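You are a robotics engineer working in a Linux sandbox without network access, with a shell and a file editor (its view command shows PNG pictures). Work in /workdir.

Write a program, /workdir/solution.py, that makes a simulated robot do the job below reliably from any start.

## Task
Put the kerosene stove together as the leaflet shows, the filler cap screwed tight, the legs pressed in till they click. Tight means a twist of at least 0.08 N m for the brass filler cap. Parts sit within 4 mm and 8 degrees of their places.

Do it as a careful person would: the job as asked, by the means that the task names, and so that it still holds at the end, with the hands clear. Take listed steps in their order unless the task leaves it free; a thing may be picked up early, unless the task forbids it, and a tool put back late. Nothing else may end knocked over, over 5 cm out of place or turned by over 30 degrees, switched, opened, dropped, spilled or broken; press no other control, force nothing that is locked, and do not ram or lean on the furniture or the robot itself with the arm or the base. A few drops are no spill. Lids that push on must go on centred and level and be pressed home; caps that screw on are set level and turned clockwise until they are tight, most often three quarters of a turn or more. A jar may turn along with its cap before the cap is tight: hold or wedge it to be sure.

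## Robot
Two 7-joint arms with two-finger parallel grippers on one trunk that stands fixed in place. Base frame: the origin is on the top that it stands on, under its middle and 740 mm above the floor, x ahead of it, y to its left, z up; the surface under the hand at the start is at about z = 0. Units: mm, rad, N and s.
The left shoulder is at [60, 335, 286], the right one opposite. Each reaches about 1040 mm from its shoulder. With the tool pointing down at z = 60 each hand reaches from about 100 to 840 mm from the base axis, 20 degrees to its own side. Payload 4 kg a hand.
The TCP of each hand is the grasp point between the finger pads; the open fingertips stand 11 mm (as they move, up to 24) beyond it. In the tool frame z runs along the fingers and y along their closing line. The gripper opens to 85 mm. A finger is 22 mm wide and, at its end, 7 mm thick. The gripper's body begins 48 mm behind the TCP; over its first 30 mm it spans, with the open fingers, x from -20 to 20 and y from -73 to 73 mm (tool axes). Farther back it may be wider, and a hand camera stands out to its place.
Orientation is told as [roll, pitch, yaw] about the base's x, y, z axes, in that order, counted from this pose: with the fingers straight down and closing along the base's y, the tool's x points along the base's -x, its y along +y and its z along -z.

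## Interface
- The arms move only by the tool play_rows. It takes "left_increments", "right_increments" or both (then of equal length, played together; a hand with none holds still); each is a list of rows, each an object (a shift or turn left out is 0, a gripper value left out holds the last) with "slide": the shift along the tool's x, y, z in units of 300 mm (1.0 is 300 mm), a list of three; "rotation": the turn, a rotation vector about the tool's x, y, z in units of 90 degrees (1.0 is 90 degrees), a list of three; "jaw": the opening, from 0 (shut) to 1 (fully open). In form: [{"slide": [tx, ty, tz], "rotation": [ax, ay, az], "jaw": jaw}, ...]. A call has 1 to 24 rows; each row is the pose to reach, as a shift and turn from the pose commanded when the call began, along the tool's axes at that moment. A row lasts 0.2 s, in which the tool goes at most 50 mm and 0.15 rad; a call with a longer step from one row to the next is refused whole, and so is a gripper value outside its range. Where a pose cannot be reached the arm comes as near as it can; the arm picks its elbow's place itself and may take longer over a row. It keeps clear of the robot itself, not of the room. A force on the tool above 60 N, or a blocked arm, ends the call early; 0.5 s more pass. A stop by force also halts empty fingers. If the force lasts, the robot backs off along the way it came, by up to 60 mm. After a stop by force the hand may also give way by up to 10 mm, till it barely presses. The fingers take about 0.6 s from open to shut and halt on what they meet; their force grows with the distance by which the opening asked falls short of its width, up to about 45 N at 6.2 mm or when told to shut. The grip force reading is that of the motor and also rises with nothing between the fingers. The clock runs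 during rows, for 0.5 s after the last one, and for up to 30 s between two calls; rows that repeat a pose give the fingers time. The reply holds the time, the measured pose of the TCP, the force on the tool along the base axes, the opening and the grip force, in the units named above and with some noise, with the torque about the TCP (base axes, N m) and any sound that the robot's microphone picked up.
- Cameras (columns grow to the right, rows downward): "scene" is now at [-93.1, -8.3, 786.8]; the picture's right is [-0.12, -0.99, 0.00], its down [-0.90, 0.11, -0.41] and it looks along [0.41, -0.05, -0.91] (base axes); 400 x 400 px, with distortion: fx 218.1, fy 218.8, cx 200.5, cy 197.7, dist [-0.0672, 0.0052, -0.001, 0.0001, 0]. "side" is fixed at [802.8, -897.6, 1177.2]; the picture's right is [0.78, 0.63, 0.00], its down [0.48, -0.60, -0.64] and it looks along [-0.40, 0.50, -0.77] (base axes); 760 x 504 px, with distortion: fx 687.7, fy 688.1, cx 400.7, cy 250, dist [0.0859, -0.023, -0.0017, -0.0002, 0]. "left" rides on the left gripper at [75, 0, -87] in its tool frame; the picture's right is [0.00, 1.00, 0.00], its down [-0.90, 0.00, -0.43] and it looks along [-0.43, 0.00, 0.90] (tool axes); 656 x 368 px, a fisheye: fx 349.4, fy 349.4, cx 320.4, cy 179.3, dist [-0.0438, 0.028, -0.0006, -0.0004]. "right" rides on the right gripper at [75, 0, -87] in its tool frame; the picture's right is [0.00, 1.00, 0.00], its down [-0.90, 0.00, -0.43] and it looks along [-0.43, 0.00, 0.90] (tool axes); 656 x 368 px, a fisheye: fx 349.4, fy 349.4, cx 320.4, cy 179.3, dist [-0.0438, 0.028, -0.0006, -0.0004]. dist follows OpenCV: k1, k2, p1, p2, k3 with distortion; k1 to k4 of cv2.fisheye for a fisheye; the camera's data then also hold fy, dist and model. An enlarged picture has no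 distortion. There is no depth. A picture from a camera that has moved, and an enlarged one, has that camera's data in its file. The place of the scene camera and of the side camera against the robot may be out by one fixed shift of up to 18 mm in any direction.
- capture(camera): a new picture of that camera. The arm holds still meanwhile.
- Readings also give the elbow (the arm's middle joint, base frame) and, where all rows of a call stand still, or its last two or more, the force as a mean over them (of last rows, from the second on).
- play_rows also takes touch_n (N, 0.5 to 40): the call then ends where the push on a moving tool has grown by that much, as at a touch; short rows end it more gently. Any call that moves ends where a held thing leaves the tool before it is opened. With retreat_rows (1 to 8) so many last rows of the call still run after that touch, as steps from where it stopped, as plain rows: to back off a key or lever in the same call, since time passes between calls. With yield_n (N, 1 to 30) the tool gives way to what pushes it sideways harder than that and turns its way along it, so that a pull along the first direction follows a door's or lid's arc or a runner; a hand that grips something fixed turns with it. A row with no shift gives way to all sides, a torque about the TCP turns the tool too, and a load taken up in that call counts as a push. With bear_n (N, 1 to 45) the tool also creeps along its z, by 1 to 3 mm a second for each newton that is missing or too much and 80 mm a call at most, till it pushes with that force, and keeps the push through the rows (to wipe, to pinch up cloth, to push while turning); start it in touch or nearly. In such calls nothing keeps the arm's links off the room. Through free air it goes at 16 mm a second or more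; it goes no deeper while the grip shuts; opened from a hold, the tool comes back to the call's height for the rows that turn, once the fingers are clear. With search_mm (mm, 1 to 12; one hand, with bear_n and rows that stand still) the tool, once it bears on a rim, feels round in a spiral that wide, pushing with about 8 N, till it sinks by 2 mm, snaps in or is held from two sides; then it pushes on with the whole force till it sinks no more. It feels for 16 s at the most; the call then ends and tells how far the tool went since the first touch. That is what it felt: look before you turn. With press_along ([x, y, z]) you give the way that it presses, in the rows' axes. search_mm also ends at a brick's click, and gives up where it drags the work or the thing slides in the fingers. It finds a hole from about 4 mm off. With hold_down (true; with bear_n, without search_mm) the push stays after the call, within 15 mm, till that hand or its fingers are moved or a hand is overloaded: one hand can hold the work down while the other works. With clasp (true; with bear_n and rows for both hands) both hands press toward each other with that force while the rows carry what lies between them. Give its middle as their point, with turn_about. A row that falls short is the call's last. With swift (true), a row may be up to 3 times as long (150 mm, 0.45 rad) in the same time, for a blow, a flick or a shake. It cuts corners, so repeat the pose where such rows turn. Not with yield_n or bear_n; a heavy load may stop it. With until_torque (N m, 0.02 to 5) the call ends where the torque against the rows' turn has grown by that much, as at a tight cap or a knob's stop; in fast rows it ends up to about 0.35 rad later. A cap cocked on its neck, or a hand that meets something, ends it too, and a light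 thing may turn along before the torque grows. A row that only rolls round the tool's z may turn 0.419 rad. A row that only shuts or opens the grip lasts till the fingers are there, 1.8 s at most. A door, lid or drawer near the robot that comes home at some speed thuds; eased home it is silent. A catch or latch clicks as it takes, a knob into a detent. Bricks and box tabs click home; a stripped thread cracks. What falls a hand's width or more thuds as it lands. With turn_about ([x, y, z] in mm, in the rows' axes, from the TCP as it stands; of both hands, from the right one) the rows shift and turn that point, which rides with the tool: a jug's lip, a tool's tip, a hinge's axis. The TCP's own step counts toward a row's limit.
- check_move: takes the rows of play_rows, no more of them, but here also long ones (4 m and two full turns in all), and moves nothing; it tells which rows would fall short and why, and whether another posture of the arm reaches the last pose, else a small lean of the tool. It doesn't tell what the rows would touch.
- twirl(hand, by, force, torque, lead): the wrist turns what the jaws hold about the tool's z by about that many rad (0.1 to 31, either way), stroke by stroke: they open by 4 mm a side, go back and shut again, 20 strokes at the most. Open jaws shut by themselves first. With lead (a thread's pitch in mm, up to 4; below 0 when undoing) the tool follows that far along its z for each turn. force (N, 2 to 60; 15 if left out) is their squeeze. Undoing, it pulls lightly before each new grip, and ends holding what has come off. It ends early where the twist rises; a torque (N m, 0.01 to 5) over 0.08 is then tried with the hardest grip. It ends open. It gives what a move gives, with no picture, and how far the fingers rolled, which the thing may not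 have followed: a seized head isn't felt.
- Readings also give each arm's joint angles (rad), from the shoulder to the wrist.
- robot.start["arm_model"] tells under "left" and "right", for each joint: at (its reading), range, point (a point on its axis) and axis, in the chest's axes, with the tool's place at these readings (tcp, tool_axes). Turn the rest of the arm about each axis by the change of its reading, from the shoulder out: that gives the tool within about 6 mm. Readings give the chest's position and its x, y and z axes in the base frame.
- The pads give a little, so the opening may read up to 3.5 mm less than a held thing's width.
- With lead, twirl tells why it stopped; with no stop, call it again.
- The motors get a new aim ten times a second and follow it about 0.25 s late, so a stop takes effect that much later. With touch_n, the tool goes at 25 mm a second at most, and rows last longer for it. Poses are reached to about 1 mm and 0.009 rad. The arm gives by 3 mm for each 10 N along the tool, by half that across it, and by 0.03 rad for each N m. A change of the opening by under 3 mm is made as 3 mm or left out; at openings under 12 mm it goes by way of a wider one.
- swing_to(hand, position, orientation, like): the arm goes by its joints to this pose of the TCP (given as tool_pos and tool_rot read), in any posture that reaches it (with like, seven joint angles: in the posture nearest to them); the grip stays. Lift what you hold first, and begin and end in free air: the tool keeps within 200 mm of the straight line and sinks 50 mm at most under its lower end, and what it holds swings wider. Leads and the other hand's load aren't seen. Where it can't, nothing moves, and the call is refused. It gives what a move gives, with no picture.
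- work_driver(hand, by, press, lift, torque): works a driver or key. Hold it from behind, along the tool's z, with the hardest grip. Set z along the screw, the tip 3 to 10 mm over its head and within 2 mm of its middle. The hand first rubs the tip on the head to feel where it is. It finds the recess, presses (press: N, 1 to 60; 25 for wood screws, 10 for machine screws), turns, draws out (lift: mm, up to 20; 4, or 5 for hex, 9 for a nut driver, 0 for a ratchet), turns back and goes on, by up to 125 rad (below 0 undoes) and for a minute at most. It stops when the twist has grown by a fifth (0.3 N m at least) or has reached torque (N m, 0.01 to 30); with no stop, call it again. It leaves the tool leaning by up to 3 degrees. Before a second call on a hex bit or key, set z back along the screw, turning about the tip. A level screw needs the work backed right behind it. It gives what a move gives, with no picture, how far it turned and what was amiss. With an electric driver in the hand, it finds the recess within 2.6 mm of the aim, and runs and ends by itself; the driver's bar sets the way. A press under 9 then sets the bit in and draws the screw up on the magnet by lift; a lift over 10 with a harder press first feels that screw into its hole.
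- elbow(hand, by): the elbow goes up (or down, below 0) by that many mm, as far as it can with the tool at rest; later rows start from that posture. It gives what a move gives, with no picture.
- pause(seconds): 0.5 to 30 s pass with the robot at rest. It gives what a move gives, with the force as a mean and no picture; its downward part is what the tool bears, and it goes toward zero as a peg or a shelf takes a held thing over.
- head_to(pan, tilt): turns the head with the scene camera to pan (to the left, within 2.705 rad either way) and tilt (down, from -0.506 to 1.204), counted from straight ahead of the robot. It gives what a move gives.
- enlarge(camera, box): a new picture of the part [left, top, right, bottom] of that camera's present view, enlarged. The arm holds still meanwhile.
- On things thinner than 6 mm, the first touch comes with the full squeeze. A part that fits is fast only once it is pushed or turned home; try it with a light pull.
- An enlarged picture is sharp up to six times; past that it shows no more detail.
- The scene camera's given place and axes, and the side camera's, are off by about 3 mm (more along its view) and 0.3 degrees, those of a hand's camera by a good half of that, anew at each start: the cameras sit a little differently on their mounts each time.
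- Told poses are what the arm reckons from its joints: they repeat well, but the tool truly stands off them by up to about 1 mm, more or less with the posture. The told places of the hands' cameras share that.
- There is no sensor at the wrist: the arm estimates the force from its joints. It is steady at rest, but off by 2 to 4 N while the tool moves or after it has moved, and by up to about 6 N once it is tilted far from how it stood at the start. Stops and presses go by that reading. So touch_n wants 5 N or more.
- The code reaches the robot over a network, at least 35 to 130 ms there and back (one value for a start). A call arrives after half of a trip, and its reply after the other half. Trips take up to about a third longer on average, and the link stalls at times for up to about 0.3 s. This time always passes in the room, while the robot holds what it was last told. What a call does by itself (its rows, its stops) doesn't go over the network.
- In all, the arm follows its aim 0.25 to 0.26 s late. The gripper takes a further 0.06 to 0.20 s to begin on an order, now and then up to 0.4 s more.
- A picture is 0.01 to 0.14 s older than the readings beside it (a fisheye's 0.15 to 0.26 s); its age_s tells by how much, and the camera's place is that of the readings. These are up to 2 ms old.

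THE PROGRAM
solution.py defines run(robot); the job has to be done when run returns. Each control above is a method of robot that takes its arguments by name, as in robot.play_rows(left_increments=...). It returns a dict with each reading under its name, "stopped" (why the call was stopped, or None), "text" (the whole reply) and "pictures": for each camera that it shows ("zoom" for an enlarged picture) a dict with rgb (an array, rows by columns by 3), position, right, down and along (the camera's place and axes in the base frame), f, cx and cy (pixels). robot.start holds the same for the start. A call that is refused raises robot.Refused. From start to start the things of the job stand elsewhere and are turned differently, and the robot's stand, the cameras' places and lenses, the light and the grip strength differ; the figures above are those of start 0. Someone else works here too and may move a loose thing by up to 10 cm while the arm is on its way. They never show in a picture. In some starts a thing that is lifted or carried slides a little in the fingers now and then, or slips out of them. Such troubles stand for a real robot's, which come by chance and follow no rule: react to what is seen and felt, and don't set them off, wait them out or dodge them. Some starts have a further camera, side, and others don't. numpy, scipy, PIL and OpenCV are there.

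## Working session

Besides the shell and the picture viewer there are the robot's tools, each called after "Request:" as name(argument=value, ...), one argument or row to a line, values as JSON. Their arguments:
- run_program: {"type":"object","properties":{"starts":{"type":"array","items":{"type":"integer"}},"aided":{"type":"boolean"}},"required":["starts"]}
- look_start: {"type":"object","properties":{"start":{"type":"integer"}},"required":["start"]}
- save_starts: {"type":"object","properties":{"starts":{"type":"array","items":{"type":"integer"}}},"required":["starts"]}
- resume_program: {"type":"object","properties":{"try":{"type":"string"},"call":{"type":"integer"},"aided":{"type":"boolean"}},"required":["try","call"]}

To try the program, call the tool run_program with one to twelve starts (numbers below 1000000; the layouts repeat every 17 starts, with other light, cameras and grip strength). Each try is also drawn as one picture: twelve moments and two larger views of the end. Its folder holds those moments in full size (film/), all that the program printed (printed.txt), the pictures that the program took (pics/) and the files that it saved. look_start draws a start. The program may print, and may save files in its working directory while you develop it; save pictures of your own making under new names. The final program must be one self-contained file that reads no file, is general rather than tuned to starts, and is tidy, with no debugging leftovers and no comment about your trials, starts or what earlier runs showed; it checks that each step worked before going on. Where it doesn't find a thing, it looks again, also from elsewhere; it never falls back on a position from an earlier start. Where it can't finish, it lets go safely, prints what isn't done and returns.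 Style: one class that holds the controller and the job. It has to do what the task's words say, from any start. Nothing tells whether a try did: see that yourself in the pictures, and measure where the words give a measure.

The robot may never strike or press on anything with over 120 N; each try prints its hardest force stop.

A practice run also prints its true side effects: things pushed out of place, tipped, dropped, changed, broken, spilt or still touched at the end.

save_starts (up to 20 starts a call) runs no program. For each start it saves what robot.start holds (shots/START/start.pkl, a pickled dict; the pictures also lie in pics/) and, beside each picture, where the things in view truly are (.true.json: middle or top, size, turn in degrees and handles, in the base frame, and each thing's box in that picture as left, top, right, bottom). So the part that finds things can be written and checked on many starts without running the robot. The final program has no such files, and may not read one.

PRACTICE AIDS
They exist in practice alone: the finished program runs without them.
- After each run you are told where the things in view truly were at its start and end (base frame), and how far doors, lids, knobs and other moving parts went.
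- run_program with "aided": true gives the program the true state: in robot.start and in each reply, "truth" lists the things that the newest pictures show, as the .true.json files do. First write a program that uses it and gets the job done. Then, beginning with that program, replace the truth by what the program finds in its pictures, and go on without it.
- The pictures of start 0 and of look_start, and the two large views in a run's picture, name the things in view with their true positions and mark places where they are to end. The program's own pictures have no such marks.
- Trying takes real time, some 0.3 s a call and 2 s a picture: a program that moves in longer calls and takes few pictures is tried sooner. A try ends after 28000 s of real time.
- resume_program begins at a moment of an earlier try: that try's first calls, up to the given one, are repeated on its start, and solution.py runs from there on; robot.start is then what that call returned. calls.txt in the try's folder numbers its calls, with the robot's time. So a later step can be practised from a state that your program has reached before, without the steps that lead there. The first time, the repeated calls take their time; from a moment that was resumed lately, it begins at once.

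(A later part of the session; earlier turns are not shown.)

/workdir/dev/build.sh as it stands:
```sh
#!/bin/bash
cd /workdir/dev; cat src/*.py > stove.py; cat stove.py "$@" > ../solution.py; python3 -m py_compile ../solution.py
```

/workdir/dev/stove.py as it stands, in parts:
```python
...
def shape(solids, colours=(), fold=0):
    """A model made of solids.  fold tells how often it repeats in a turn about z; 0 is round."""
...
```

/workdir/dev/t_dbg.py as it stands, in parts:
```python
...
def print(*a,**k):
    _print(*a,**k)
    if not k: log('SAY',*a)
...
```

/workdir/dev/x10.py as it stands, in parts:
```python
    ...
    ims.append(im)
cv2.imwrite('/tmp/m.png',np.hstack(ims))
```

```bash
cd /workdir; head -30 runs/037_start61/log.txt | cut -c1-200; tail -3 runs/037_start61/log.txt | cut -c1-200; cd dev; ./build.sh; awk 'length>120' ../solution.py; python3 unused.py | grep -v nodoc; grep -n "open(\|pickle\|print(\|time\.\|import " ../solution.py; sed -n 1,140p ../solution.py
```

```text
FOUND [('leaflet', [618.0, -474.0, 0.0]), ('leg block', [222.0, -391.0, 0.0]), ('leg', [207.0, -349.0, 6.0]), ('leg', [222.0, -391.0, 6.0]), ('leg', [236.0, -434.0, 6.0]), ('tank', [293.0, -185.0, -0.
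CHECKPOINT 162 step 0 cap try 5 clock 414.6
  #163 417.3 swing l [318.0, 45.9, 369.8] [0.002, 0.347, 0.527] F [0.5, -1.8, 1.4] w 85.1  [0.545, 0.257, -0.049, 1.415, -0.298, 1.623, 2.028] 
  view 34 left zoom 1.0
search cap  [(0.48, 0.72, 0.73, [262.0, 31.0, 9.0]), (0.3, 0.47, 0.75, [262.0, 30.0, 9.0]), (0.13, 0.28, 1.0, [261.0, 26.0, 9.0])]
SAY the right arm cannot get out of the way
  #166 449.5 swing l [354.0, 505.8, 391.3] [-0.002, 0.003, 1.574] F [-2.5, -1.0, -0.2] w 85.1  [-0.471, 0.065, 0.082, 1.522, -0.009, 1.555, 2.121] 
  #167 452.6 swing r [448.3, -184.4, 215.1] [0.048, -0.352, -2.213] F [2.0, 0.0, 0.3] w 43.7  [0.483, 0.55, -0.021, 1.478, 0.199, 1.421, 0.374] 
  #168 455.3 swing r [423.8, -464.5, 307.9] [0.042, -0.175, -3.086] F [1.3, 0.7, -0.4] w 43.7  [-0.283, 0.309, -0.003, 1.501, 0.099, 1.485, 0.321] 
  #169 458.0 swing r [229.2, -629.5, 390.8] [-0.005, 0.003, 2.358] F [1.0, -0.5, 0.3] w 43.7  [-1.018, 0.068, 0.052, 1.518, -0.009, 1.553, 0.286] 
  #170 460.4 swing l [437.3, 263.2, 277.6] [0.028, 0.169, 0.759] F [0.5, -1.2, 0.4] w 85.1  [0.087, 0.305, 0.005, 1.606, -0.112, 1.367, 2.332] 
  #171 462.7 swing l [312.5, 30.1, 160.5] [0.0, 0.353, 0.002] F [-0.9, -1.4, -0.6] w 85.1  [0.651, 0.553, -0.061, 1.681, -0.211, 1.187, 2.538] 
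  view 35 left zoom 3.4
search cap ZOOM [(0.59, 0.79, 1.0, [263.0, 31.0, 9.0]), (0.59, 0.79, 1.0, [263.0, 31.0, 9.0]), (0.59, 0.79, 1.0, [263.0, 31.0, 9.0])]
PLAN cap [262.85  30.72   9.  ] 1 ('left', 1.0, 7, 31, 'tilts', 0, 0) 0.4s
  #174 466.9 play_ l [313.0, 30.5, 160.8] [-0.002, 0.353, 0.004] F [-0.9, -1.5, -0.7] w 38.8   
  #175 469.0 swing l [262.6, 30.9, 139.5] [0.0, -0.004, -0.262] F [-1.9, -2.9, 2.4] w 38.8  [0.916, 0.361, -0.075, 2.037, 0.044, 0.744, 2.386] 
  view 36 left zoom 3.0
  fit cap [36] s=0.57 at [262.68  30.98  -0.07] moved [-0.17  0.26 -0.07] [0. 0. 0.]
  #178 471.7 play_ l [262.1, 31.4, 49.8] [0.001, -0.002, -0.262] F [0.3, -1.8, 0.1] w 38.8   
  view 37 left zoom 1.9
  fit cap [36, 37] s=0.57 at [262.82  30.88  -0.58] moved [ 0.14 -0.1  -0.5 ] [0. 0. 0.]
  #181 474.0 play_ l [262.4, 30.4, 49.5] [0.001, -0.002, -0.262] F [-0.2, -1.1, 1.8] w 38.8   
  #182 475.8 play_ l [262.7, 30.0, 29.1] [0.001, -0.002, -0.26] F [-0.7, -1.8, 0.0] w 38.8 {'touch_n': 9}  
  #183 477.2 play_ l [262.7, 30.1, 29.0] [0.001, -0.002, -0.26] F [-0.6, -1.7, -0.1] w 26.2   
  #184 479.6 play_ l [262.6, 30.5, 74.0] [0.0, -0.002, -0.26] F [-1.2, -1.4, 1.1] w 26.2 {'touch_n': 20}  
  #185 481.1 play_ l [262.1, 30.8, 134.6] [0.0, -0.002, -0.26] F [-0.1, -1.7, -1.1] w 26.2   
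  #186 483.5 swing l [215.7, -189.4, 133.7] [-0.002, -0.007, -0.525] F [-1.8, -2.1, 1.3] w 26.2  [1.257, 0.703, -0.038, 1.415, 0.033, 1.016, 2.365] 
  #187 484.8 play_ l [216.9, -188.5, 116.3] [-0.002, -0.007, -0.525] F [0.2, -0.9, 1.6] w 26.2 {'touch_n': 14}  
  #188 485.9 pause l [216.6, -188.5, 117.0] [-0.002, -0.007, -0.525] F [0.1, -0.7, 1.6] w 26.2   
  fit tank [43] s=0.70 at [ 293.27 -183.14    0.09] moved [0.   0.09 0.11] [-0. -0.  0.]
  fit cap [43] s=0.71 at [ 207.85 -182.21   50.47] moved [0.57 0.15 0.48] [ 0.47  0.36 -0.  ]
END cpu 33.803691522 clock 586.9
attrs never read {'favoured'}
6:from functools import lru_cache
7:from itertools import islice
8:from types import SimpleNamespace as Record
10:import cv2
11:import numpy as np
12:from scipy.ndimage import map_coordinates, uniform_filter
13:from scipy.spatial import cKDTree
14:from scipy.spatial.transform import Rotation
1129:            print(trouble)
2202:        print("Not done: " + ", ".join(left) if left else "The stove is together.")
"""Put the kerosene stove together as its leaflet shows.

The parts are found by fitting models of their shapes to the pictures of the hand cameras.
Grasps and paths are planned against the same models.  Units are mm, rad and N.
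"""
from functools import lru_cache
from itertools import islice
from types import SimpleNamespace as Record

import cv2
import numpy as np
from scipy.ndimage import map_coordinates, uniform_filter
from scipy.spatial import cKDTree
from scipy.spatial.transform import Rotation

X, Y, Z = np.eye(3)
DOWN = np.diag([-1.0, 1.0, -1.0])
HANDS = ("left", "right")
OTHER = dict(zip(HANDS, HANDS[::-1]))
DEG = np.pi / 180
SURE = 0.2  # the merit from which a thing counts as found
FINEST = 0.22  # mm to a pixel; the models are no truer than that


# ---------------------------------------------------------------- poses

def turn(axis, angle):
    """The rotation about an axis by an angle, or one for each of many angles."""
    angle = np.asarray(angle, float)
    matrices = Rotation.from_rotvec(angle.reshape(-1, 1) * axis).as_matrix()
    return matrices.reshape(angle.shape + (3, 3))


def frame(position=(0, 0, 0), rotation=np.eye(3)):
    """A pose as a 4 x 4 matrix, or a stack of them."""
    position, rotation = np.asarray(position, float), np.asarray(rotation, float)
    pose = np.zeros(np.broadcast_shapes(position.shape[:-1], rotation.shape[:-2]) + (4, 4))
    pose[..., :3, :3], pose[..., :3, 3], pose[..., 3, 3] = rotation, position, 1
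    return pose


def inverse(pose):
    return np.linalg.inv(pose)


def carried(pose, points):
    """Points of a pose's frame, told in the frame around it."""
    points = np.asarray(points, float)
    if points.ndim == 1:
        return pose[..., :3, :3] @ points + pose[..., :3, 3]
    return points @ np.swapaxes(pose[..., :3, :3], -1, -2) + pose[..., None, :3, 3]


def shifted(pose, shift):
    return frame(shift) @ pose


def twisted(pose, twist, pivot):
    """A pose shifted by twist[:3] and turned about the pivot by the vector twist[3:]."""
    rotation = Rotation.from_rotvec(twist[..., 3:]).as_matrix()
    return frame(pivot + twist[..., :3] - rotation @ pivot, rotation) @ pose


def angle_between(a, b):
    return np.arccos(np.clip(np.dot(a, b) / np.linalg.norm(a) / np.linalg.norm(b), -1, 1))


def unit(vector):
    return vector / np.linalg.norm(vector)


def polar(radius, angle, z=0.0):
    return np.array([radius * np.cos(angle), radius * np.sin(angle), z])


def piecemeal(function, rows, size):
    """A function's results for many rows, worked out so many rows at a time to spare memory."""
    return np.concatenate([function(piece) for piece in np.array_split(rows, len(rows) // size + 1)])


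# ---------------------------------------------------------------- shapes

def solid(polygon, half=None, at=(0, 0, 0), yaw=0.0, cut=False, sharp=True):
    """A polygon in (x, z), turned about z or, with half, drawn out that far each way along y.

    A cut is taken out of the solids before it.  Only sharp solids have edges worth fitting.
    """
    polygon = np.array(polygon, float)
    outlines = [polygon] if half else [polygon, polygon * (-1, 1)]
    low, high = np.vstack(outlines).min(0), np.vstack(outlines).max(0)
    cell = max(0.2, (high - low).max() / 400)
    origin = low - 12
    columns, rows = np.ceil((high + 12 - origin) / cell).astype(int)
    mask = np.zeros((rows, columns), np.uint8)
    for outline in outlines:
        cv2.fillPoly(mask, [np.round((outline - origin) / cell * 16).astype(np.int32)], 1, shift=4)
    field = cell * (cv2.distanceTransform(1 - mask, cv2.DIST_L2, 5)
                    - np.maximum(cv2.distanceTransform(mask, cv2.DIST_L2, 5) - 1, 0))
    depth = half or high[0]
    pose = frame(at, turn(Z, yaw))
    corners = [(x, y, z) for x in (low[0], high[0]) for y in (-depth, depth) for z in (low[1], high[1])]
    return Record(polygon=polygon, half=half, pose=pose, back=inverse(pose), cut=cut, sharp=sharp,
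                  field=field, origin=origin, cell=cell, corners=carried(pose, corners))


def box(x, y, z, **more):
    return solid([(x[0], z[0]), (x[1], z[0]), (x[1], z[1]), (x[0], z[1])], half=y, **more)


def tube(inner, outer, bottom, top, **more):
    return solid([(inner, bottom), (outer, bottom), (outer, top), (inner, top)], **more)


def solid_distance(part, points):
    x, y, z = np.moveaxis(carried(part.back, points), -1, 0)
    u = ((x if part.half else np.hypot(x, y)) - part.origin[0]) / part.cell
    v = (z - part.origin[1]) / part.cell
    column = np.clip(u + 0.5, 0, part.field.shape[1] - 1).astype(int)
    row = np.clip(v + 0.5, 0, part.field.shape[0] - 1).astype(int)
    beyond = np.maximum(np.hypot(u - column, v - row) - 1, 0) * part.cell
    flat = part.field[row, column] + beyond
    if not part.half:
        return flat
    side = np.abs(y) - part.half
    return np.where((flat > 0) & (side > 0), np.hypot(flat, side), np.maximum(flat, side))


def distance(model, points):
    """How far points of a model's frame lie outside it; below zero inside."""
    result = np.full(len(points), np.inf)
    for part in model.solids:
        found = solid_distance(part, points)
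        result = np.maximum(result, -found) if part.cut else np.minimum(result, found)
    return result


def skin(model, spacing):
    """For each solid of a model, points about that far apart on its surface."""
    patches = []
    for part in model.solids:
```

```bash
cd /workdir/dev; cp -r src src_038; cp ../solution.py final_038.py; md5sum ../solution.py stove.py; free -m; df -h /workdir | tail -1
```

```text
ef65ff027d1586de2108d99351ff91f2  ../solution.py
ef65ff027d1586de2108d99351ff91f2  stove.py
               total        used        free      shared  buff/cache   available
Mem:            3984         396        3570          13         270        3588
Swap:              0           0           0
/dev/vda        252G   11G   71G  13% /
```

Request:
run_program(
  starts=[100,101,102,103,104,105],
)

```text
start 100: the program ran to its end; ended at 9443 s after 3279 calls; force stops 0; side effects: none; picture: runs/038_start100/film.png
truly, at the start (base frame, mm): stiff wick middle [203.0, 285.0, 33.0], turned -124.0 degrees; stiff wick middle [236.0, 263.0, 33.0], turned -124.0 degrees; stiff wick middle [181.0, 252.0, 33.0], turned -124.0 degrees; stiff wick middle [214.0, 230.0, 33.0], turned -124.0 degrees; stiff wick middle [159.0, 219.0, 33.0], turned -124.0 degrees; stiff wick middle [192.0, 197.0, 33.0], turned -124.0 degrees; narrow flame tube middle [316.0, 305.0, 40.0], turned -118.0 degrees; brass flame spreader middle [271.0, 415.0, 13.0], turned -5.0 degrees; wide flame tube middle [480.0, 295.0, 44.0], turned 127.0 degrees; stove top ring middle [377.0, -207.0, 8.0], turned -90.0 degrees; iron pot rest middle [175.0, -407.0, 15.0], turned 19.0 degrees; iron pot rest middle [334.0, -419.0, 15.0], turned -72.0 degrees; iron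 pot rest middle [245.0, -390.0, 15.0], turned 180.0 degrees; brass filler cap middle [306.0, 488.0, 9.0], turned 125.0 degrees; stove leg middle [144.0, -58.0, 74.0], turned -53.0 degrees; stove leg middle [172.0, -94.0, 74.0], turned -53.0 degrees
truly, at the end (base frame, mm): narrow flame tube middle [291.0, 27.0, 119.0], turned -133.0 degrees; brass flame spreader middle [290.0, 26.0, 165.0], turned -19.0 degrees; wide flame tube middle [293.0, 29.0, 123.0], turned 81.0 degrees; stove top ring middle [292.0, 29.0, 184.0], turned -89.0 degrees; iron pot rest middle [232.0, 28.0, 197.0], turned -179.0 degrees; iron pot rest middle [322.0, 82.0, 197.0], turned 61.0 degrees; iron pot rest middle [314.0, 61.0, 164.0], turned -114.0 degrees; brass filler cap middle [206.0, 29.0, 59.0], turned 37.0 degrees; stove leg middle [255.0, 94.0, 120.0], turned 90.0 degrees; stove leg middle [254.0, -36.0, 120.0], turned 119.0 degrees; stove leg middle [367.0, 28.0, 120.0], turned 0.0 degrees; leaflet middle [588.0, -239.0, 133.0], turned -95.0 degrees; leg stand middle [173.0, -93.0, 9.0], turned -53.0 degrees
one seemed to be
no rest is where one seemed to be
no rest is where one seemed to be
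no rest is where one seemed to be
no rest is where one seemed to be
the rest is not where it was
no rest is where one seemed to be
no rest is where one seemed to be
no rest is where one seemed to be
no rest is where one seemed to be
no rest is where one seemed to be
no rest is where one seemed to be
no rest is where one seemed to be
a place cannot be looked at
no rest is where one seemed to be
no rest is where one seemed to be
no rest is where one seemed to be
no rest is where one seemed to be
no rest is where one seemed to be
no rest is where one seemed to be
no rest is where one seemed to be
no rest is where one seemed to be
no rest is where one seemed to be
no rest is where one seemed to be
no rest is where one seemed to be
no rest is where one seemed to be
the rest cannot be reached
no rest is where one seemed to be
no rest is where one seemed to be
no rest is where one seemed to be
no rest is where one seemed to be
no rest is where one seemed to be
no rest is where one seemed to be
no rest is where one seemed to be
no rest is where one seemed to be
no rest is where one seemed to be
no rest is where one seemed to be
no rest is where one seemed to be
no rest is where one seemed to be
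no rest is where one seemed to be
no rest is where one seemed to be
no rest is where one seemed to be
no rest is where one seemed to be
a place cannot be looked at
the left hand has no free way
no rest is where one seemed to be
no rest is where one seemed to be
no rest is where one seemed to be
no rest is where one seemed to be
no rest is where one seemed to be
the rest is not where it was
no rest is where one seemed to be
no rest is where one seemed to be
no rest is where one seemed to be
no rest is where one seemed to be
no rest is where one seemed to be
no rest is where one seemed to be
no rest is where one seemed to be
no rest is where one seemed to be
no rest is where one seemed to be
no rest is where one seemed to be
no rest is where one seemed to be
no rest is where one seemed to be
no rest is where one seemed to be
no rest is where one seemed to be
no rest is where one seemed to be
no rest is where one seemed to be
no rest is where one seemed to be
no rest is where one seemed to be
no rest is where one seemed to be
no rest is where one seemed to be
no rest is where one seemed to be
a place cannot be looked at
the fingers did not shut on the rest
giving up on the rest
Not done: rest

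start 101: the program ran to its end; ended at 1192 s after 623 calls; force stops 0; side effects: none; picture: runs/038_start101/film.png
truly, at the start (base frame, mm): stiff wick middle [230.0, 282.0, 33.0], turned -87.0 degrees; stiff wick middle [270.0, 285.0, 33.0], turned -87.0 degrees; stiff wick middle [232.0, 242.0, 33.0], turned -87.0 degrees; stiff wick middle [272.0, 245.0, 33.0], turned -87.0 degrees; stiff wick middle [234.0, 202.0, 33.0], turned -87.0 degrees; stiff wick middle [274.0, 205.0, 33.0], turned -87.0 degrees; narrow flame tube middle [519.0, 123.0, 40.0], turned -114.0 degrees; brass flame spreader middle [393.0, 425.0, 13.0], turned 81.0 degrees; wide flame tube middle [473.0, 310.0, 44.0], turned 27.0 degrees; stove top ring middle [412.0, -242.0, 8.0], turned -90.0 degrees; iron pot rest middle [168.0, -260.0, 15.0], turned -73.0 degrees; iron pot rest middle [281.0, -447.0, 15.0], turned -94.0 degrees; iron pot rest middle [251.0, -365.0, 15.0], turned 28.0 degrees; brass filler cap middle [294.0, 399.0, 9.0], turned 21.0 degrees; stove leg middle [145.0, -134.0, 74.0], turned -106.0 degrees; stove leg middle [133.0, -177.0, 74.0], turned -106.0 degrees
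truly, at the end (base frame, mm): stiff wick middle [356.0, -24.0, 79.0], turned -121.0 degrees; stiff wick middle [327.0, -42.0, 79.0], turned -106.0 degrees; stiff wick middle [298.0, 10.0, 79.0], turned -105.0 degrees; stiff wick middle [327.0, 26.0, 79.0], turned -105.0 degrees; stiff wick middle [357.0, 9.0, 79.0], turned -105.0 degrees; narrow flame tube middle [328.0, -8.0, 119.0], turned -115.0 degrees; brass flame spreader middle [327.0, -7.0, 165.0], turned 9.0 degrees; wide flame tube middle [328.0, -8.0, 123.0], turned -17.0 degrees; stove top ring middle [327.0, -7.0, 184.0], turned -90.0 degrees; iron pot rest middle [357.0, 45.0, 197.0], turned 60.0 degrees; iron pot rest middle [357.0, -59.0, 197.0], turned -60.0 degrees; iron pot rest middle [266.0, -8.0, 197.0], turned 180.0 degrees; brass filler cap middle [241.0, -7.0, 59.0], turned 129.0 degrees; stove leg middle [402.0, -8.0, 120.0], turned -150.0 degrees; stove leg middle [290.0, 57.0, 120.0], turned -45.0 degrees; stove leg middle [289.0, -72.0, 120.0], turned 119.0 degrees
The stove is together.

start 102: the program ran to its end; ended at 1263 s after 705 calls; force stops 0; side effects: none; picture: runs/038_start102/film.png
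truly, at the start (base frame, mm): stiff wick middle [148.0, 173.0, 33.0], turned -91.0 degrees; stiff wick middle [188.0, 172.0, 33.0], turned -91.0 degrees; stiff wick middle [148.0, 133.0, 33.0], turned -91.0 degrees; stiff wick middle [188.0, 132.0, 33.0], turned -91.0 degrees; stiff wick middle [147.0, 93.0, 33.0], turned -91.0 degrees; stiff wick middle [187.0, 92.0, 33.0], turned -91.0 degrees; narrow flame tube middle [399.0, 149.0, 40.0], turned -95.0 degrees; brass flame spreader middle [428.0, 350.0, 13.0], turned 141.0 degrees; wide flame tube middle [505.0, 225.0, 44.0], turned 105.0 degrees; stove top ring middle [374.0, -316.0, 8.0], turned -90.0 degrees; iron pot rest middle [271.0, -462.0, 15.0], turned -62.0 degrees; iron pot rest middle [159.0, -487.0, 15.0], turned 105.0 degrees; iron pot rest middle [250.0, -524.0, 15.0], turned -170.0 degrees; brass filler cap middle [275.0, 365.0, 9.0], turned -80.0 degrees; stove leg middle [148.0, -157.0, 74.0], turned -117.0 degrees; stove leg middle [128.0, -197.0, 74.0], turned -117.0 degrees
truly, at the end (base frame, mm): stiff wick middle [323.0, -60.0, 79.0], turned -120.0 degrees; stiff wick middle [293.0, -76.0, 79.0], turned -120.0 degrees; stiff wick middle [264.0, -60.0, 79.0], turned -121.0 degrees; stiff wick middle [294.0, -9.0, 79.0], turned -105.0 degrees; stiff wick middle [264.0, -26.0, 79.0], turned -120.0 degrees; stiff wick middle [323.0, -26.0, 79.0], turned -121.0 degrees; narrow flame tube middle [294.0, -43.0, 119.0], turned -100.0 degrees; brass flame spreader middle [294.0, -43.0, 165.0], turned 80.0 degrees; wide flame tube middle [293.0, -43.0, 123.0], turned 44.0 degrees; stove top ring middle [293.0, -43.0, 184.0], turned -91.0 degrees; iron pot rest middle [324.0, 9.0, 197.0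], turned 60.0 degrees; iron pot rest middle [233.0, -43.0, 197.0], turned 180.0 degrees; iron pot rest middle [323.0, -96.0, 197.0], turned -61.0 degrees; brass filler cap middle [207.0, -42.0, 59.0], turned -103.0 degrees; stove leg middle [368.0, -44.0, 120.0], turned -31.0 degrees; stove leg middle [256.0, 22.0, 120.0], turned -45.0 degrees
the cap is not where it was
The stove is together.

start 103: the program ran to its end; ended at 1211 s after 646 calls; force stops 0; side effects: none; picture: runs/038_start103/film.png
truly, at the start (base frame, mm): stiff wick middle [139.0, 103.0, 33.0], turned -84.0 degrees; stiff wick middle [179.0, 107.0, 33.0], turned -84.0 degrees; stiff wick middle [143.0, 64.0, 33.0], turned -84.0 degrees; stiff wick middle [183.0, 68.0, 33.0], turned -84.0 degrees; stiff wick middle [147.0, 24.0, 33.0], turned -84.0 degrees; stiff wick middle [187.0, 28.0, 33.0], turned -84.0 degrees; narrow flame tube middle [542.0, -3.0, 40.0], turned 2.0 degrees; brass flame spreader middle [266.0, 200.0, 13.0], turned 157.0 degrees; wide flame tube middle [392.0, 159.0, 44.0], turned -120.0 degrees; stove top ring middle [377.0, -348.0, 8.0], turned -90.0 degrees; iron pot rest middle [131.0, -476.0, 15.0], turned -8.0 degrees; iron pot rest middle [195.0, -562.0, 15.0], turned -132.0 degrees; iron pot rest middle [314.0, -585.0, 15.0], turned 49.0 degrees; brass filler cap middle [43.0, 215.0, 9.0], turned 166.0 degrees; stove leg middle [136.0, -270.0, 74.0], turned -56.0 degrees; stove leg middle [161.0, -307.0, 74.0], turned -56.0 degrees
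truly, at the end (base frame, mm): stiff wick middle [321.0, -130.0, 79.0], turned -120.0 degrees; stiff wick middle [292.0, -146.0, 79.0], turned -120.0 degrees; stiff wick middle [263.0, -129.0, 79.0], turned -124.0 degrees; stiff wick middle [263.0, -95.0, 79.0], turned -100.0 degrees; stiff wick middle [292.0, -79.0, 79.0], turned -120.0 degrees; stiff wick middle [322.0, -96.0, 79.0], turned -121.0 degrees; narrow flame tube middle [292.0, -113.0, 119.0], turned -29.0 degrees; brass flame spreader middle [293.0, -113.0, 165.0], turned 127.0 degrees; wide flame tube middle [293.0, -112.0, 123.0], turned -92.0 degrees; stove top ring middle [292.0, -113.0, 184.0], turned -90.0 degrees; iron pot rest middle [322.0, -60.0, 197.0], turned 60.0 degrees; iron pot rest middle [232.0, -113.0, 197.0], turned -180.0 degrees; iron pot rest middle [323.0, -165.0, 197.0], turned -60.0 degrees; brass filler cap middle [206.0, -112.0, 59.0], turned -70.0 degrees; stove leg middle [367.0, -113.0, 120.0], turned -105.0 degrees; stove leg middle [255.0, -48.0, 120.0], turned -18.0 degrees
The stove is together.

start 104: the program ran to its end; ended at 1312 s after 681 calls; force stops 0; side effects: none; picture: runs/038_start104/film.png
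truly, at the start (base frame, mm): stiff wick middle [320.0, 251.0, 33.0], turned -83.0 degrees; stiff wick middle [360.0, 256.0, 33.0], turned -83.0 degrees; stiff wick middle [325.0, 211.0, 33.0], turned -83.0 degrees; stiff wick middle [365.0, 216.0, 33.0], turned -83.0 degrees; stiff wick middle [330.0, 172.0, 33.0], turned -83.0 degrees; stiff wick middle [370.0, 177.0, 33.0], turned -83.0 degrees; narrow flame tube middle [266.0, 348.0, 40.0], turned -166.0 degrees; brass flame spreader middle [175.0, 388.0, 13.0], turned 143.0 degrees; wide flame tube middle [458.0, 368.0, 44.0], turned 161.0 degrees; stove top ring middle [377.0, -207.0, 8.0], turned -90.0 degrees; iron pot rest middle [224.0, -316.0, 15.0], turned -159.0 degrees; iron pot rest middle [149.0, -265.0, 15.0], turned -101.0 degrees; iron pot rest middle [158.0, -401.0, 15.0], turned 33.0 degrees; brass filler cap middle [127.0, 139.0, 9.0], turned 156.0 degrees; stove leg middle [134.0, -128.0, 74.0], turned -113.0 degrees; stove leg middle [116.0, -169.0, 74.0], turned -113.0 degrees
truly, at the end (base frame, mm): stiff wick middle [290.0, -6.0, 79.0], turned -90.0 degrees; stiff wick middle [320.0, 11.0, 79.0], turned -90.0 degrees; stiff wick middle [261.0, 46.0, 79.0], turned -90.0 degrees; stiff wick middle [261.0, 12.0, 79.0], turned -90.0 degrees; stiff wick middle [320.0, 45.0, 79.0], turned -90.0 degrees; stiff wick middle [290.0, 63.0, 79.0], turned -75.0 degrees; narrow flame tube middle [291.0, 28.0, 119.0], turned 163.0 degrees; brass flame spreader middle [291.0, 28.0, 165.0], turned -141.0 degrees; wide flame tube middle [291.0, 28.0, 123.0], turned 120.0 degrees; stove top ring middle [291.0, 28.0, 184.0], turned -90.0 degrees; iron pot rest middle [230.0, 28.0, 197.0], turned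 180.0 degrees; iron pot rest middle [321.0, 80.0, 197.0], turned 61.0 degrees; iron pot rest middle [321.0, -24.0, 197.0], turned -60.0 degrees; brass filler cap middle [204.0, 29.0, 59.0], turned 98.0 degrees; stove leg middle [365.0, 28.0, 120.0], turned 31.0 degrees; stove leg middle [253.0, 93.0, 120.0], turned -45.0 degrees
the narrow tube slipped out of the right hand
the ring slipped out of the left hand
The stove is together.

start 105: the program ran to its end; ended at 1255 s after 653 calls; force stops 0; side effects: none; picture: runs/038_start105/film.png
truly, at the start (base frame, mm): stiff wick middle [256.0, -245.0, 33.0], turned -20.0 degrees; stiff wick middle [269.0, -208.0, 33.0], turned -20.0 degrees; stiff wick middle [293.0, -259.0, 33.0], turned -20.0 degrees; stiff wick middle [307.0, -221.0, 33.0], turned -20.0 degrees; stiff wick middle [331.0, -273.0, 33.0], turned -20.0 degrees; stiff wick middle [344.0, -235.0, 33.0], turned -20.0 degrees; narrow flame tube middle [34.0, 165.0, 40.0], turned 87.0 degrees; brass flame spreader middle [49.0, -102.0, 13.0], turned 8.0 degrees; wide flame tube middle [190.0, 1.0, 44.0], turned 101.0 degrees; stove top ring middle [702.0, 23.0, 8.0], turned 0.0 degrees; iron pot rest middle [851.0, -84.0, 15.0], turned 44.0 degrees; iron pot rest middle [756.0, -254.0, 15.0], turned -149.0 degrees; iron pot rest middle [901.0, -263.0, 15.0], turned -52.0 degrees; brass filler cap middle [331.0, 147.0, 9.0], turned 111.0 degrees; stove leg middle [578.0, -205.0, 74.0], turned -28.0 degrees; stove leg middle [618.0, -226.0, 74.0], turned -28.0 degrees
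truly, at the end (base frame, mm): stiff wick middle [484.0, -31.0, 79.0], turned 15.0 degrees; stiff wick middle [502.0, -60.0, 79.0], turned 0.0 degrees; stiff wick middle [485.0, -90.0, 79.0], turned 0.0 degrees; stiff wick middle [450.0, -31.0, 79.0], turned 4.0 degrees; narrow flame tube middle [468.0, -60.0, 119.0], turned 28.0 degrees; brass flame spreader middle [468.0, -60.0, 165.0], turned 53.0 degrees; wide flame tube middle [468.0, -60.0, 123.0], turned -154.0 degrees; stove top ring middle [467.0, -61.0, 184.0], turned 0.0 degrees; iron pot rest middle [467.0, -121.0, 197.0], turned -90.0 degrees; iron pot rest middle [415.0, -30.0, 197.0], turned 150.0 degrees; iron pot rest middle [520.0, -31.0, 197.0], turned 30.0 degrees; brass filler cap middle [467.0, -147.0, 59.0], turned 84.0 degrees; stove leg middle [467.0, 14.0, 120.0], turned 60.0 degrees; stove leg middle [402.0, -98.0, 120.0], turned 165.0 degrees; stove leg middle [532.0, -98.0, 120.0], turned 149.0 degrees
The stove is together.
```

View /workdir/runs/038_start100/film.png

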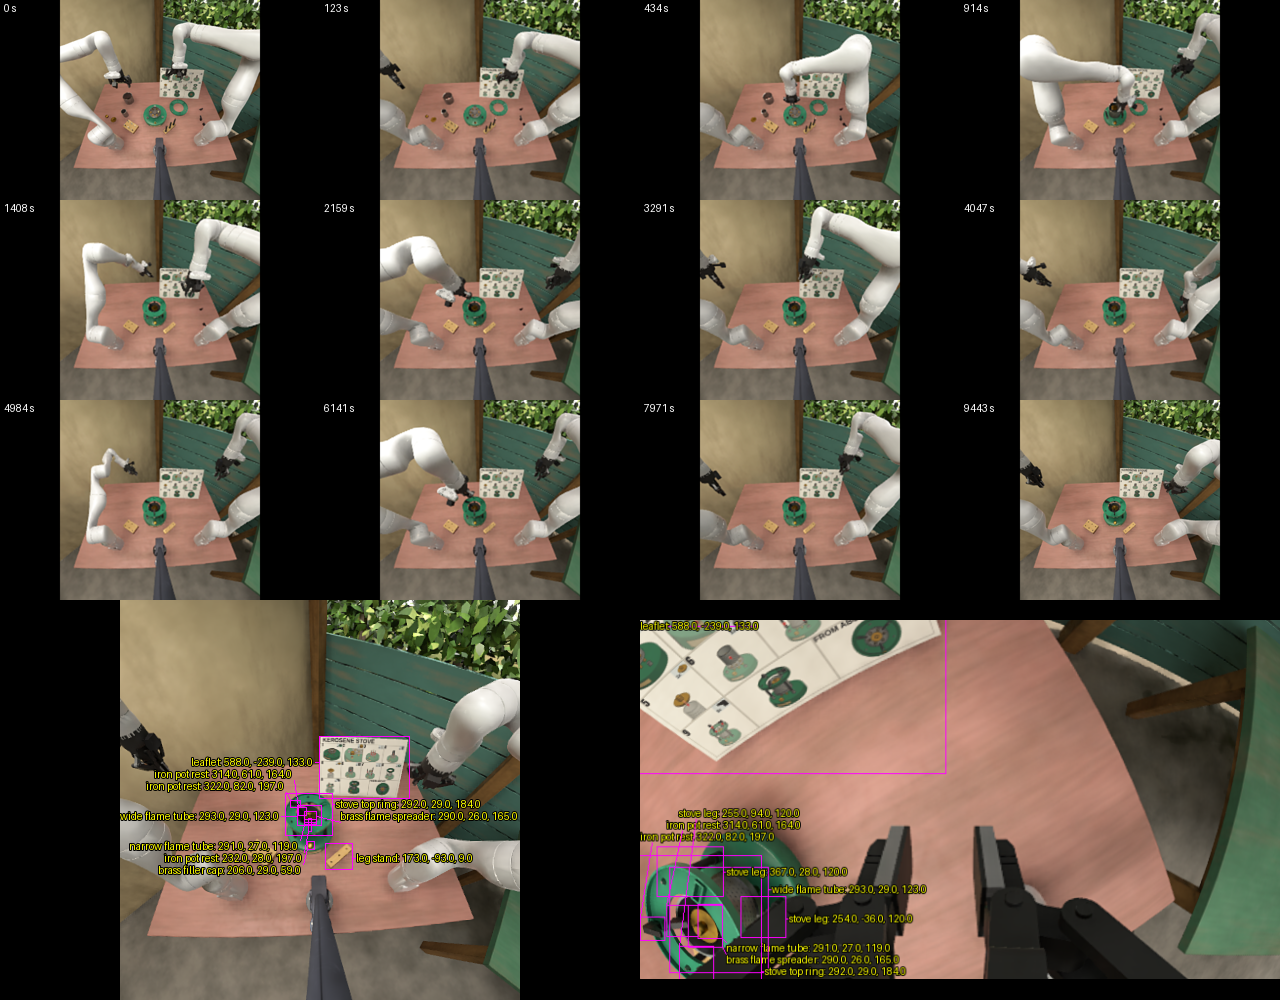

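```bash
cd /workdir; md5sum solution.py; ls runs/038_start100 | head; ls runs/038_start100/pics | wc -l; uniq -c runs/038_start100/printed.txt | head -70; ls runs/038_start100/film
```

```text
ef65ff027d1586de2108d99351ff91f2  solution.py
calls.txt
film
film.png
pics
printed.txt
solution.py
1540
      1 the rest does not sit in its place
      3 no rest is where one seemed to be
      1 a place cannot be looked at
     14 no rest is where one seemed to be
      1 the rest is not where it was
     15 no rest is where one seemed to be
      1 a place cannot be looked at
      9 no rest is where one seemed to be
      1 a place cannot be looked at
      1 the rest cannot be reached
      1 a place cannot be looked at
      1 what seemed to be the rest is not
     19 no rest is where one seemed to be
      1 the rest cannot be reached
      1 the left hand fell short
     22 no rest is where one seemed to be
      1 the rest is not where it was
      3 no rest is where one seemed to be
      1 what seemed to be the rest is not
      5 no rest is where one seemed to be
      1 a place cannot be looked at
     10 no rest is where one seemed to be
      1 the rest is not where it was
      7 no rest is where one seemed to be
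      1 a place cannot be looked at
     17 no rest is where one seemed to be
      1 the rest cannot be reached
      7 no rest is where one seemed to be
      1 a place cannot be looked at
     14 no rest is where one seemed to be
      1 the rest is not where it was
     21 no rest is where one seemed to be
      1 the rest is not where it was
      1 what seemed to be the rest is not
      6 no rest is where one seemed to be
      1 a place cannot be looked at
     13 no rest is where one seemed to be
      1 the rest is not where it was
     18 no rest is where one seemed to be
      1 the rest is not where it was
      7 no rest is where one seemed to be
      1 a place cannot be looked at
     12 no rest is where one seemed to be
      1 the rest cannot be reached
     16 no rest is where one seemed to be
      1 a place cannot be looked at
      1 the left hand has no free way
      5 no rest is where one seemed to be
      1 the rest is not where it was
     21 no rest is where one seemed to be
      1 a place cannot be looked at
      1 the fingers did not shut on the rest
      1 giving up on the rest
      1 Not done: rest
00_0s.png
01_123s.png
02_434s.png
03_914s.png
04_1408s.png
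05_2159s.png
06_3291s.png
07_4047s.png
08_4984s.png
09_6141s.png
10_7971s.png
11_9443s.png
```

```bash
cd /workdir/runs/038_start100; ls pics | grep -v json | sed -n 75,125p | tr '\n' ' '; echo; sed -n 540,640p calls.txt | tr '\n' ';'; ls pics | head -8; cat pics/$(ls pics | grep json | sed -n 100p)
```

```text
119_zoom.png 1203_zoom.png 1206_right.png 1210_zoom.png 1213_zoom.png 1216_left.png 1220_zoom.png 1223_zoom.png 1226_left.png 1230_left.png 1233_zoom.png 1236_zoom.png 1239_right.png 123_zoom.png 1243_zoom.png 1246_zoom.png 1252_zoom.png 1255_zoom.png 1259_zoom.png 1264_zoom.png 1268_zoom.png 1271_zoom.png 1274_zoom.png 1279_zoom.png 1282_zoom.png 1286_zoom.png 1289_zoom.png 128_zoom.png 1292_zoom.png 1298_zoom.png 1301_zoom.png 1305_zoom.png 1310_zoom.png 1324_left.png 1329_zoom.png 132_zoom.png 1333_right.png 1339_zoom.png 1344_zoom.png 1348_zoom.png 1351_zoom.png 1354_zoom.png 1361_zoom.png 1364_left.png 1371_zoom.png 1378_zoom.png 1381_left.png 1384_zoom.png 1387_zoom.png 1390_left.png 1393_zoom.png 
540 989.8 s pause;541 989.8 s enlarge;542 990.4 s enlarge;543 996.0 s swing_to;544 998.4 s swing_to;545 999.7 s play_rows;546 1002.4 s swing_to;547 1003.4 s pause;548 1003.6 s enlarge;549 1005.0 s play_rows;550 1006.1 s pause;551 1006.1 s enlarge;552 1007.4 s play_rows;553 1009.5 s play_rows;554 1010.9 s play_rows;555 1013.2 s play_rows;556 1015.8 s play_rows;557 1020.9 s swing_to;558 1025.9 s swing_to;559 1027.2 s play_rows;560 1028.2 s pause;561 1028.3 s enlarge;562 1029.8 s play_rows;563 1030.9 s play_rows;564 1031.7 s play_rows;565 1032.4 s play_rows;566 1033.2 s play_rows;567 1036.5 s play_rows;568 1037.7 s play_rows;569 1039.0 s play_rows;570 1040.1 s pause;571 1040.1 s enlarge;572 1040.7 s enlarge;573 1045.2 s swing_to;574 1048.5 s swing_to;575 1062.7 s swing_to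;576 1063.8 s pause;577 1063.8 s enlarge;578 1074.3 s swing_to;579 1075.4 s pause;580 1075.4 s capture;581 1079.2 s swing_to;582 1081.4 s swing_to;583 1094.2 s swing_to;584 1095.3 s pause;585 1095.3 s enlarge;586 1103.4 s swing_to;587 1104.5 s pause;588 1104.5 s capture;589 1113.3 s swing_to;590 1114.6 s play_rows;591 1115.6 s pause;592 1115.7 s enlarge;593 1122.2 s play_rows;594 1126.0 s swing_to;595 1127.3 s play_rows;596 1128.4 s pause;597 1128.4 s enlarge;598 1134.4 s swing_to;599 1138.5 s swing_to;600 1139.5 s pause;601 1139.5 s enlarge;602 1151.7 s swing_to;603 1152.7 s pause;604 1152.8 s enlarge;605 1157.2 s swing_to;606 1158.3 s pause;607 1158.3 s enlarge;608 1162.1 s swing_to;609 1165.1 s swing_to;610 1168.0 s swing_to;611 1169.0 s pause;612 1169.0 s enlarge;613 1200.3 s swing_to;614 1201.3 s pause;615 1201.4 s capture;616 1205.2 s swing_to;617 1208.0 s swing_to;618 1209.0 s pause;619 1209.0 s capture;620 1213.8 s swing_to;621 1216.1 s swing_to;622 1219.8 s swing_to;623 1220.8 s pause;624 1220.9 s enlarge;625 1228.7 s swing_to;626 1229.8 s pause;627 1229.9 s capture;628 1234.6 s swing_to;629 1237.8 s swing_to;630 1238.8 s pause;631 1238.8 s enlarge;632 1247.4 s swing_to;633 1248.5 s pause;634 1248.5 s capture;635 1253.6 s swing_to;636 1259.5 s swing_to;637 1265.5 s swing_to;638 1266.5 s pause;639 1266.6 s enlarge;640 1272.9 s swing_to;000_left.json
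000_left.png
000_right.json
000_right.png
000_scene.json
000_scene.png
000_side.json
000_side.png
{"position": [131.1, -506.7, 262.7], "right": [0.501, 0.8654, -0.0009], "down": [0.6071, -0.3507, 0.713], "along": [0.6167, -0.3579, -0.7011], "f": 611.5, "cx": 347.7, "cy": 388.7, "age_s": 0.21}
```

```bash
cd /workdir/runs/038_start100; python3 - <<'EOF'
import cv2,numpy as np,glob
def g(n):
    f=glob.glob('pics/%03d_*.png'%n)[0]; im=cv2.imread(f); s=400/im.shape[0]
    im=cv2.resize(im,None,fx=s,fy=s,interpolation=cv2.INTER_AREA); out=np.zeros((400,400,3),np.uint8); w=min(400,im.shape[1]); o=(im.shape[1]-w)//2; out[:,:w]=im[:,o:o+w]
    out=(255*(out/255.)**0.7).astype(np.uint8)
    cv2.putText(out,str(n),(5,20),0,0.7,(0,255,255),2); return out
ns=[541,542,548,551,561,571,572,577]
ims=[g(n) for n in ns]
cv2.imwrite('/tmp/m.png',np.vstack([np.hstack(ims[:4]),np.hstack(ims[4:])]))
EOF
```

```text
Traceback (most recent call last):
  File "<stdin>", line 8, in <module>
  File "<stdin>", line 3, in g
IndexError: list index out of range
```

View /tmp/m.png

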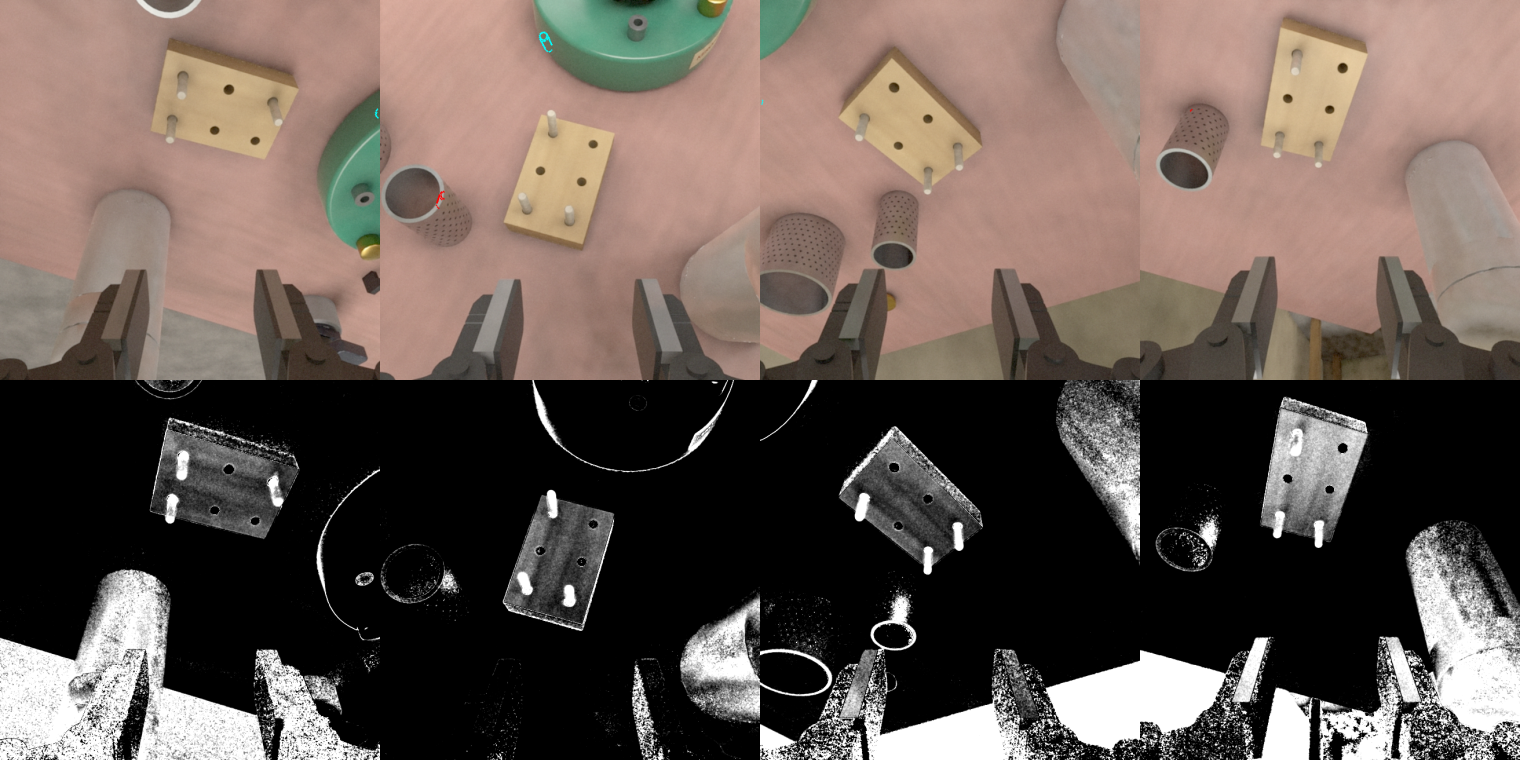

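```bash
cd /workdir/runs/038_start100; ls pics | grep png | sort -n | awk -F_ '$1>=530 && $1<=700' | tr '\n' ' '; cat > /workdir/dev/mont.py <<'EOF'
import cv2,numpy as np,glob,sys
run,out=sys.argv[1],sys.argv[2]; ns=[int(a) for a in sys.argv[3:]]
def g(n):
    f=glob.glob('/workdir/runs/%s*/pics/%03d_*.png'%(run,n))[0]; im=cv2.imread(f); s=400/im.shape[0]
    im=cv2.resize(im,None,fx=s,fy=s,interpolation=cv2.INTER_AREA); o_=np.zeros((400,400,3),np.uint8); w=min(400,im.shape[1]); o=(im.shape[1]-w)//2; o_[:,:w]=im[:,o:o+w]
    o_=(255*(o_/255.)**0.7).astype(np.uint8)
    cv2.putText(o_,str(n),(5,20),0,0.7,(0,255,255),2); return o_
ims=[g(n) for n in ns]; ims+=[np.zeros((400,400,3),np.uint8)]*(-len(ims)%4)
cv2.imwrite(out,np.vstack([np.hstack(ims[k:k+4]) for k in range(0,len(ims),4)]))
EOF
```

```text
530_zoom.png 538_zoom.png 548_zoom.png 552_zoom.png 555_zoom.png 569_zoom.png 573_zoom.png 581_zoom.png 592_zoom.png 593_zoom.png 599_zoom.png 602_zoom.png 613_zoom.png 623_zoom.png 624_zoom.png 629_zoom.png 633_left.png 638_zoom.png 641_right.png 645_zoom.png 650_zoom.png 655_zoom.png 658_zoom.png 661_zoom.png 666_zoom.png 670_left.png 674_right.png 679_zoom.png 682_left.png 686_zoom.png 689_left.png 695_zoom.png 698_zoom.png 
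```

```bash
cd /workdir/dev; python3 mont.py 038_start100 /tmp/m100.png 592 593 599 602 613 623 624 629
```

```text
(no output)
```

View /tmp/m100.png

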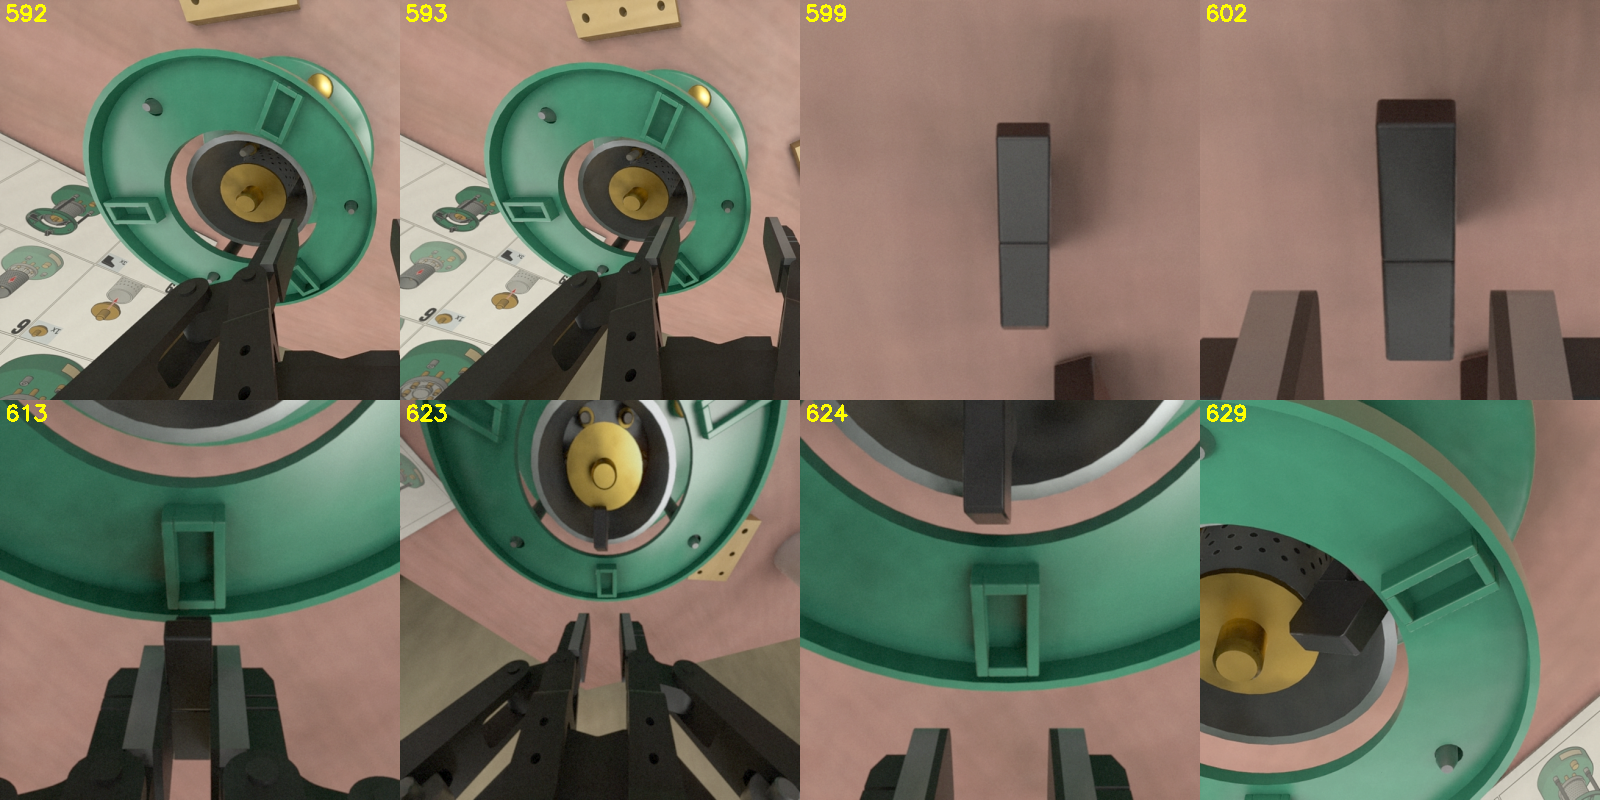

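```bash
cd /workdir/dev; grep -n "rest" src/a_geometry.py | cut -c1-170; cat > ../solution.py <<'EOF'
def run(robot):
    r = robot.start
    print({k: v for k, v in r.items() if k not in ("pictures", "truth", "arm_model", "text")})
    print(r["text"][-600:])
    for hand in ("left", "right"):
        robot.pause(seconds=0.5)
        r = robot.capture(camera=hand)
        print(hand, r[hand + "_ft_force"], [t for t in r.get("truth", []) if "rest" in t["name"] or "ring" in t["name"]])
        robot.enlarge(camera=hand, box=[230, 130, 410, 310])
    robot.enlarge(camera="side", box=[300, 150, 500, 350])
EOF
```

```text
182:def resting(model, rotation):
258:    """For each point, the distance to the table or the nearest thing, counted up to reach."""
320:    "rest": shape(
333:# The tilts about y, in degrees, at which a part can come to rest on the table, the handiest first.
335:         "spreader": (0, 139, 180), "ring": (0,), "rest": (0, -48.8, 90, 180)}
336:STANCES = {kind: [resting(MODELS[kind], turn(Y, tilt * DEG)) for tilt in tilts] for kind, tilts in TILTS.items()}
337:STANCES["rest"][3:3] = [resting(MODELS["rest"], turn(X, side * DEG)) for side in (90, -90)]
347:         + [("rest", "ring", pocket, 9) for pocket in POCKETS])
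```

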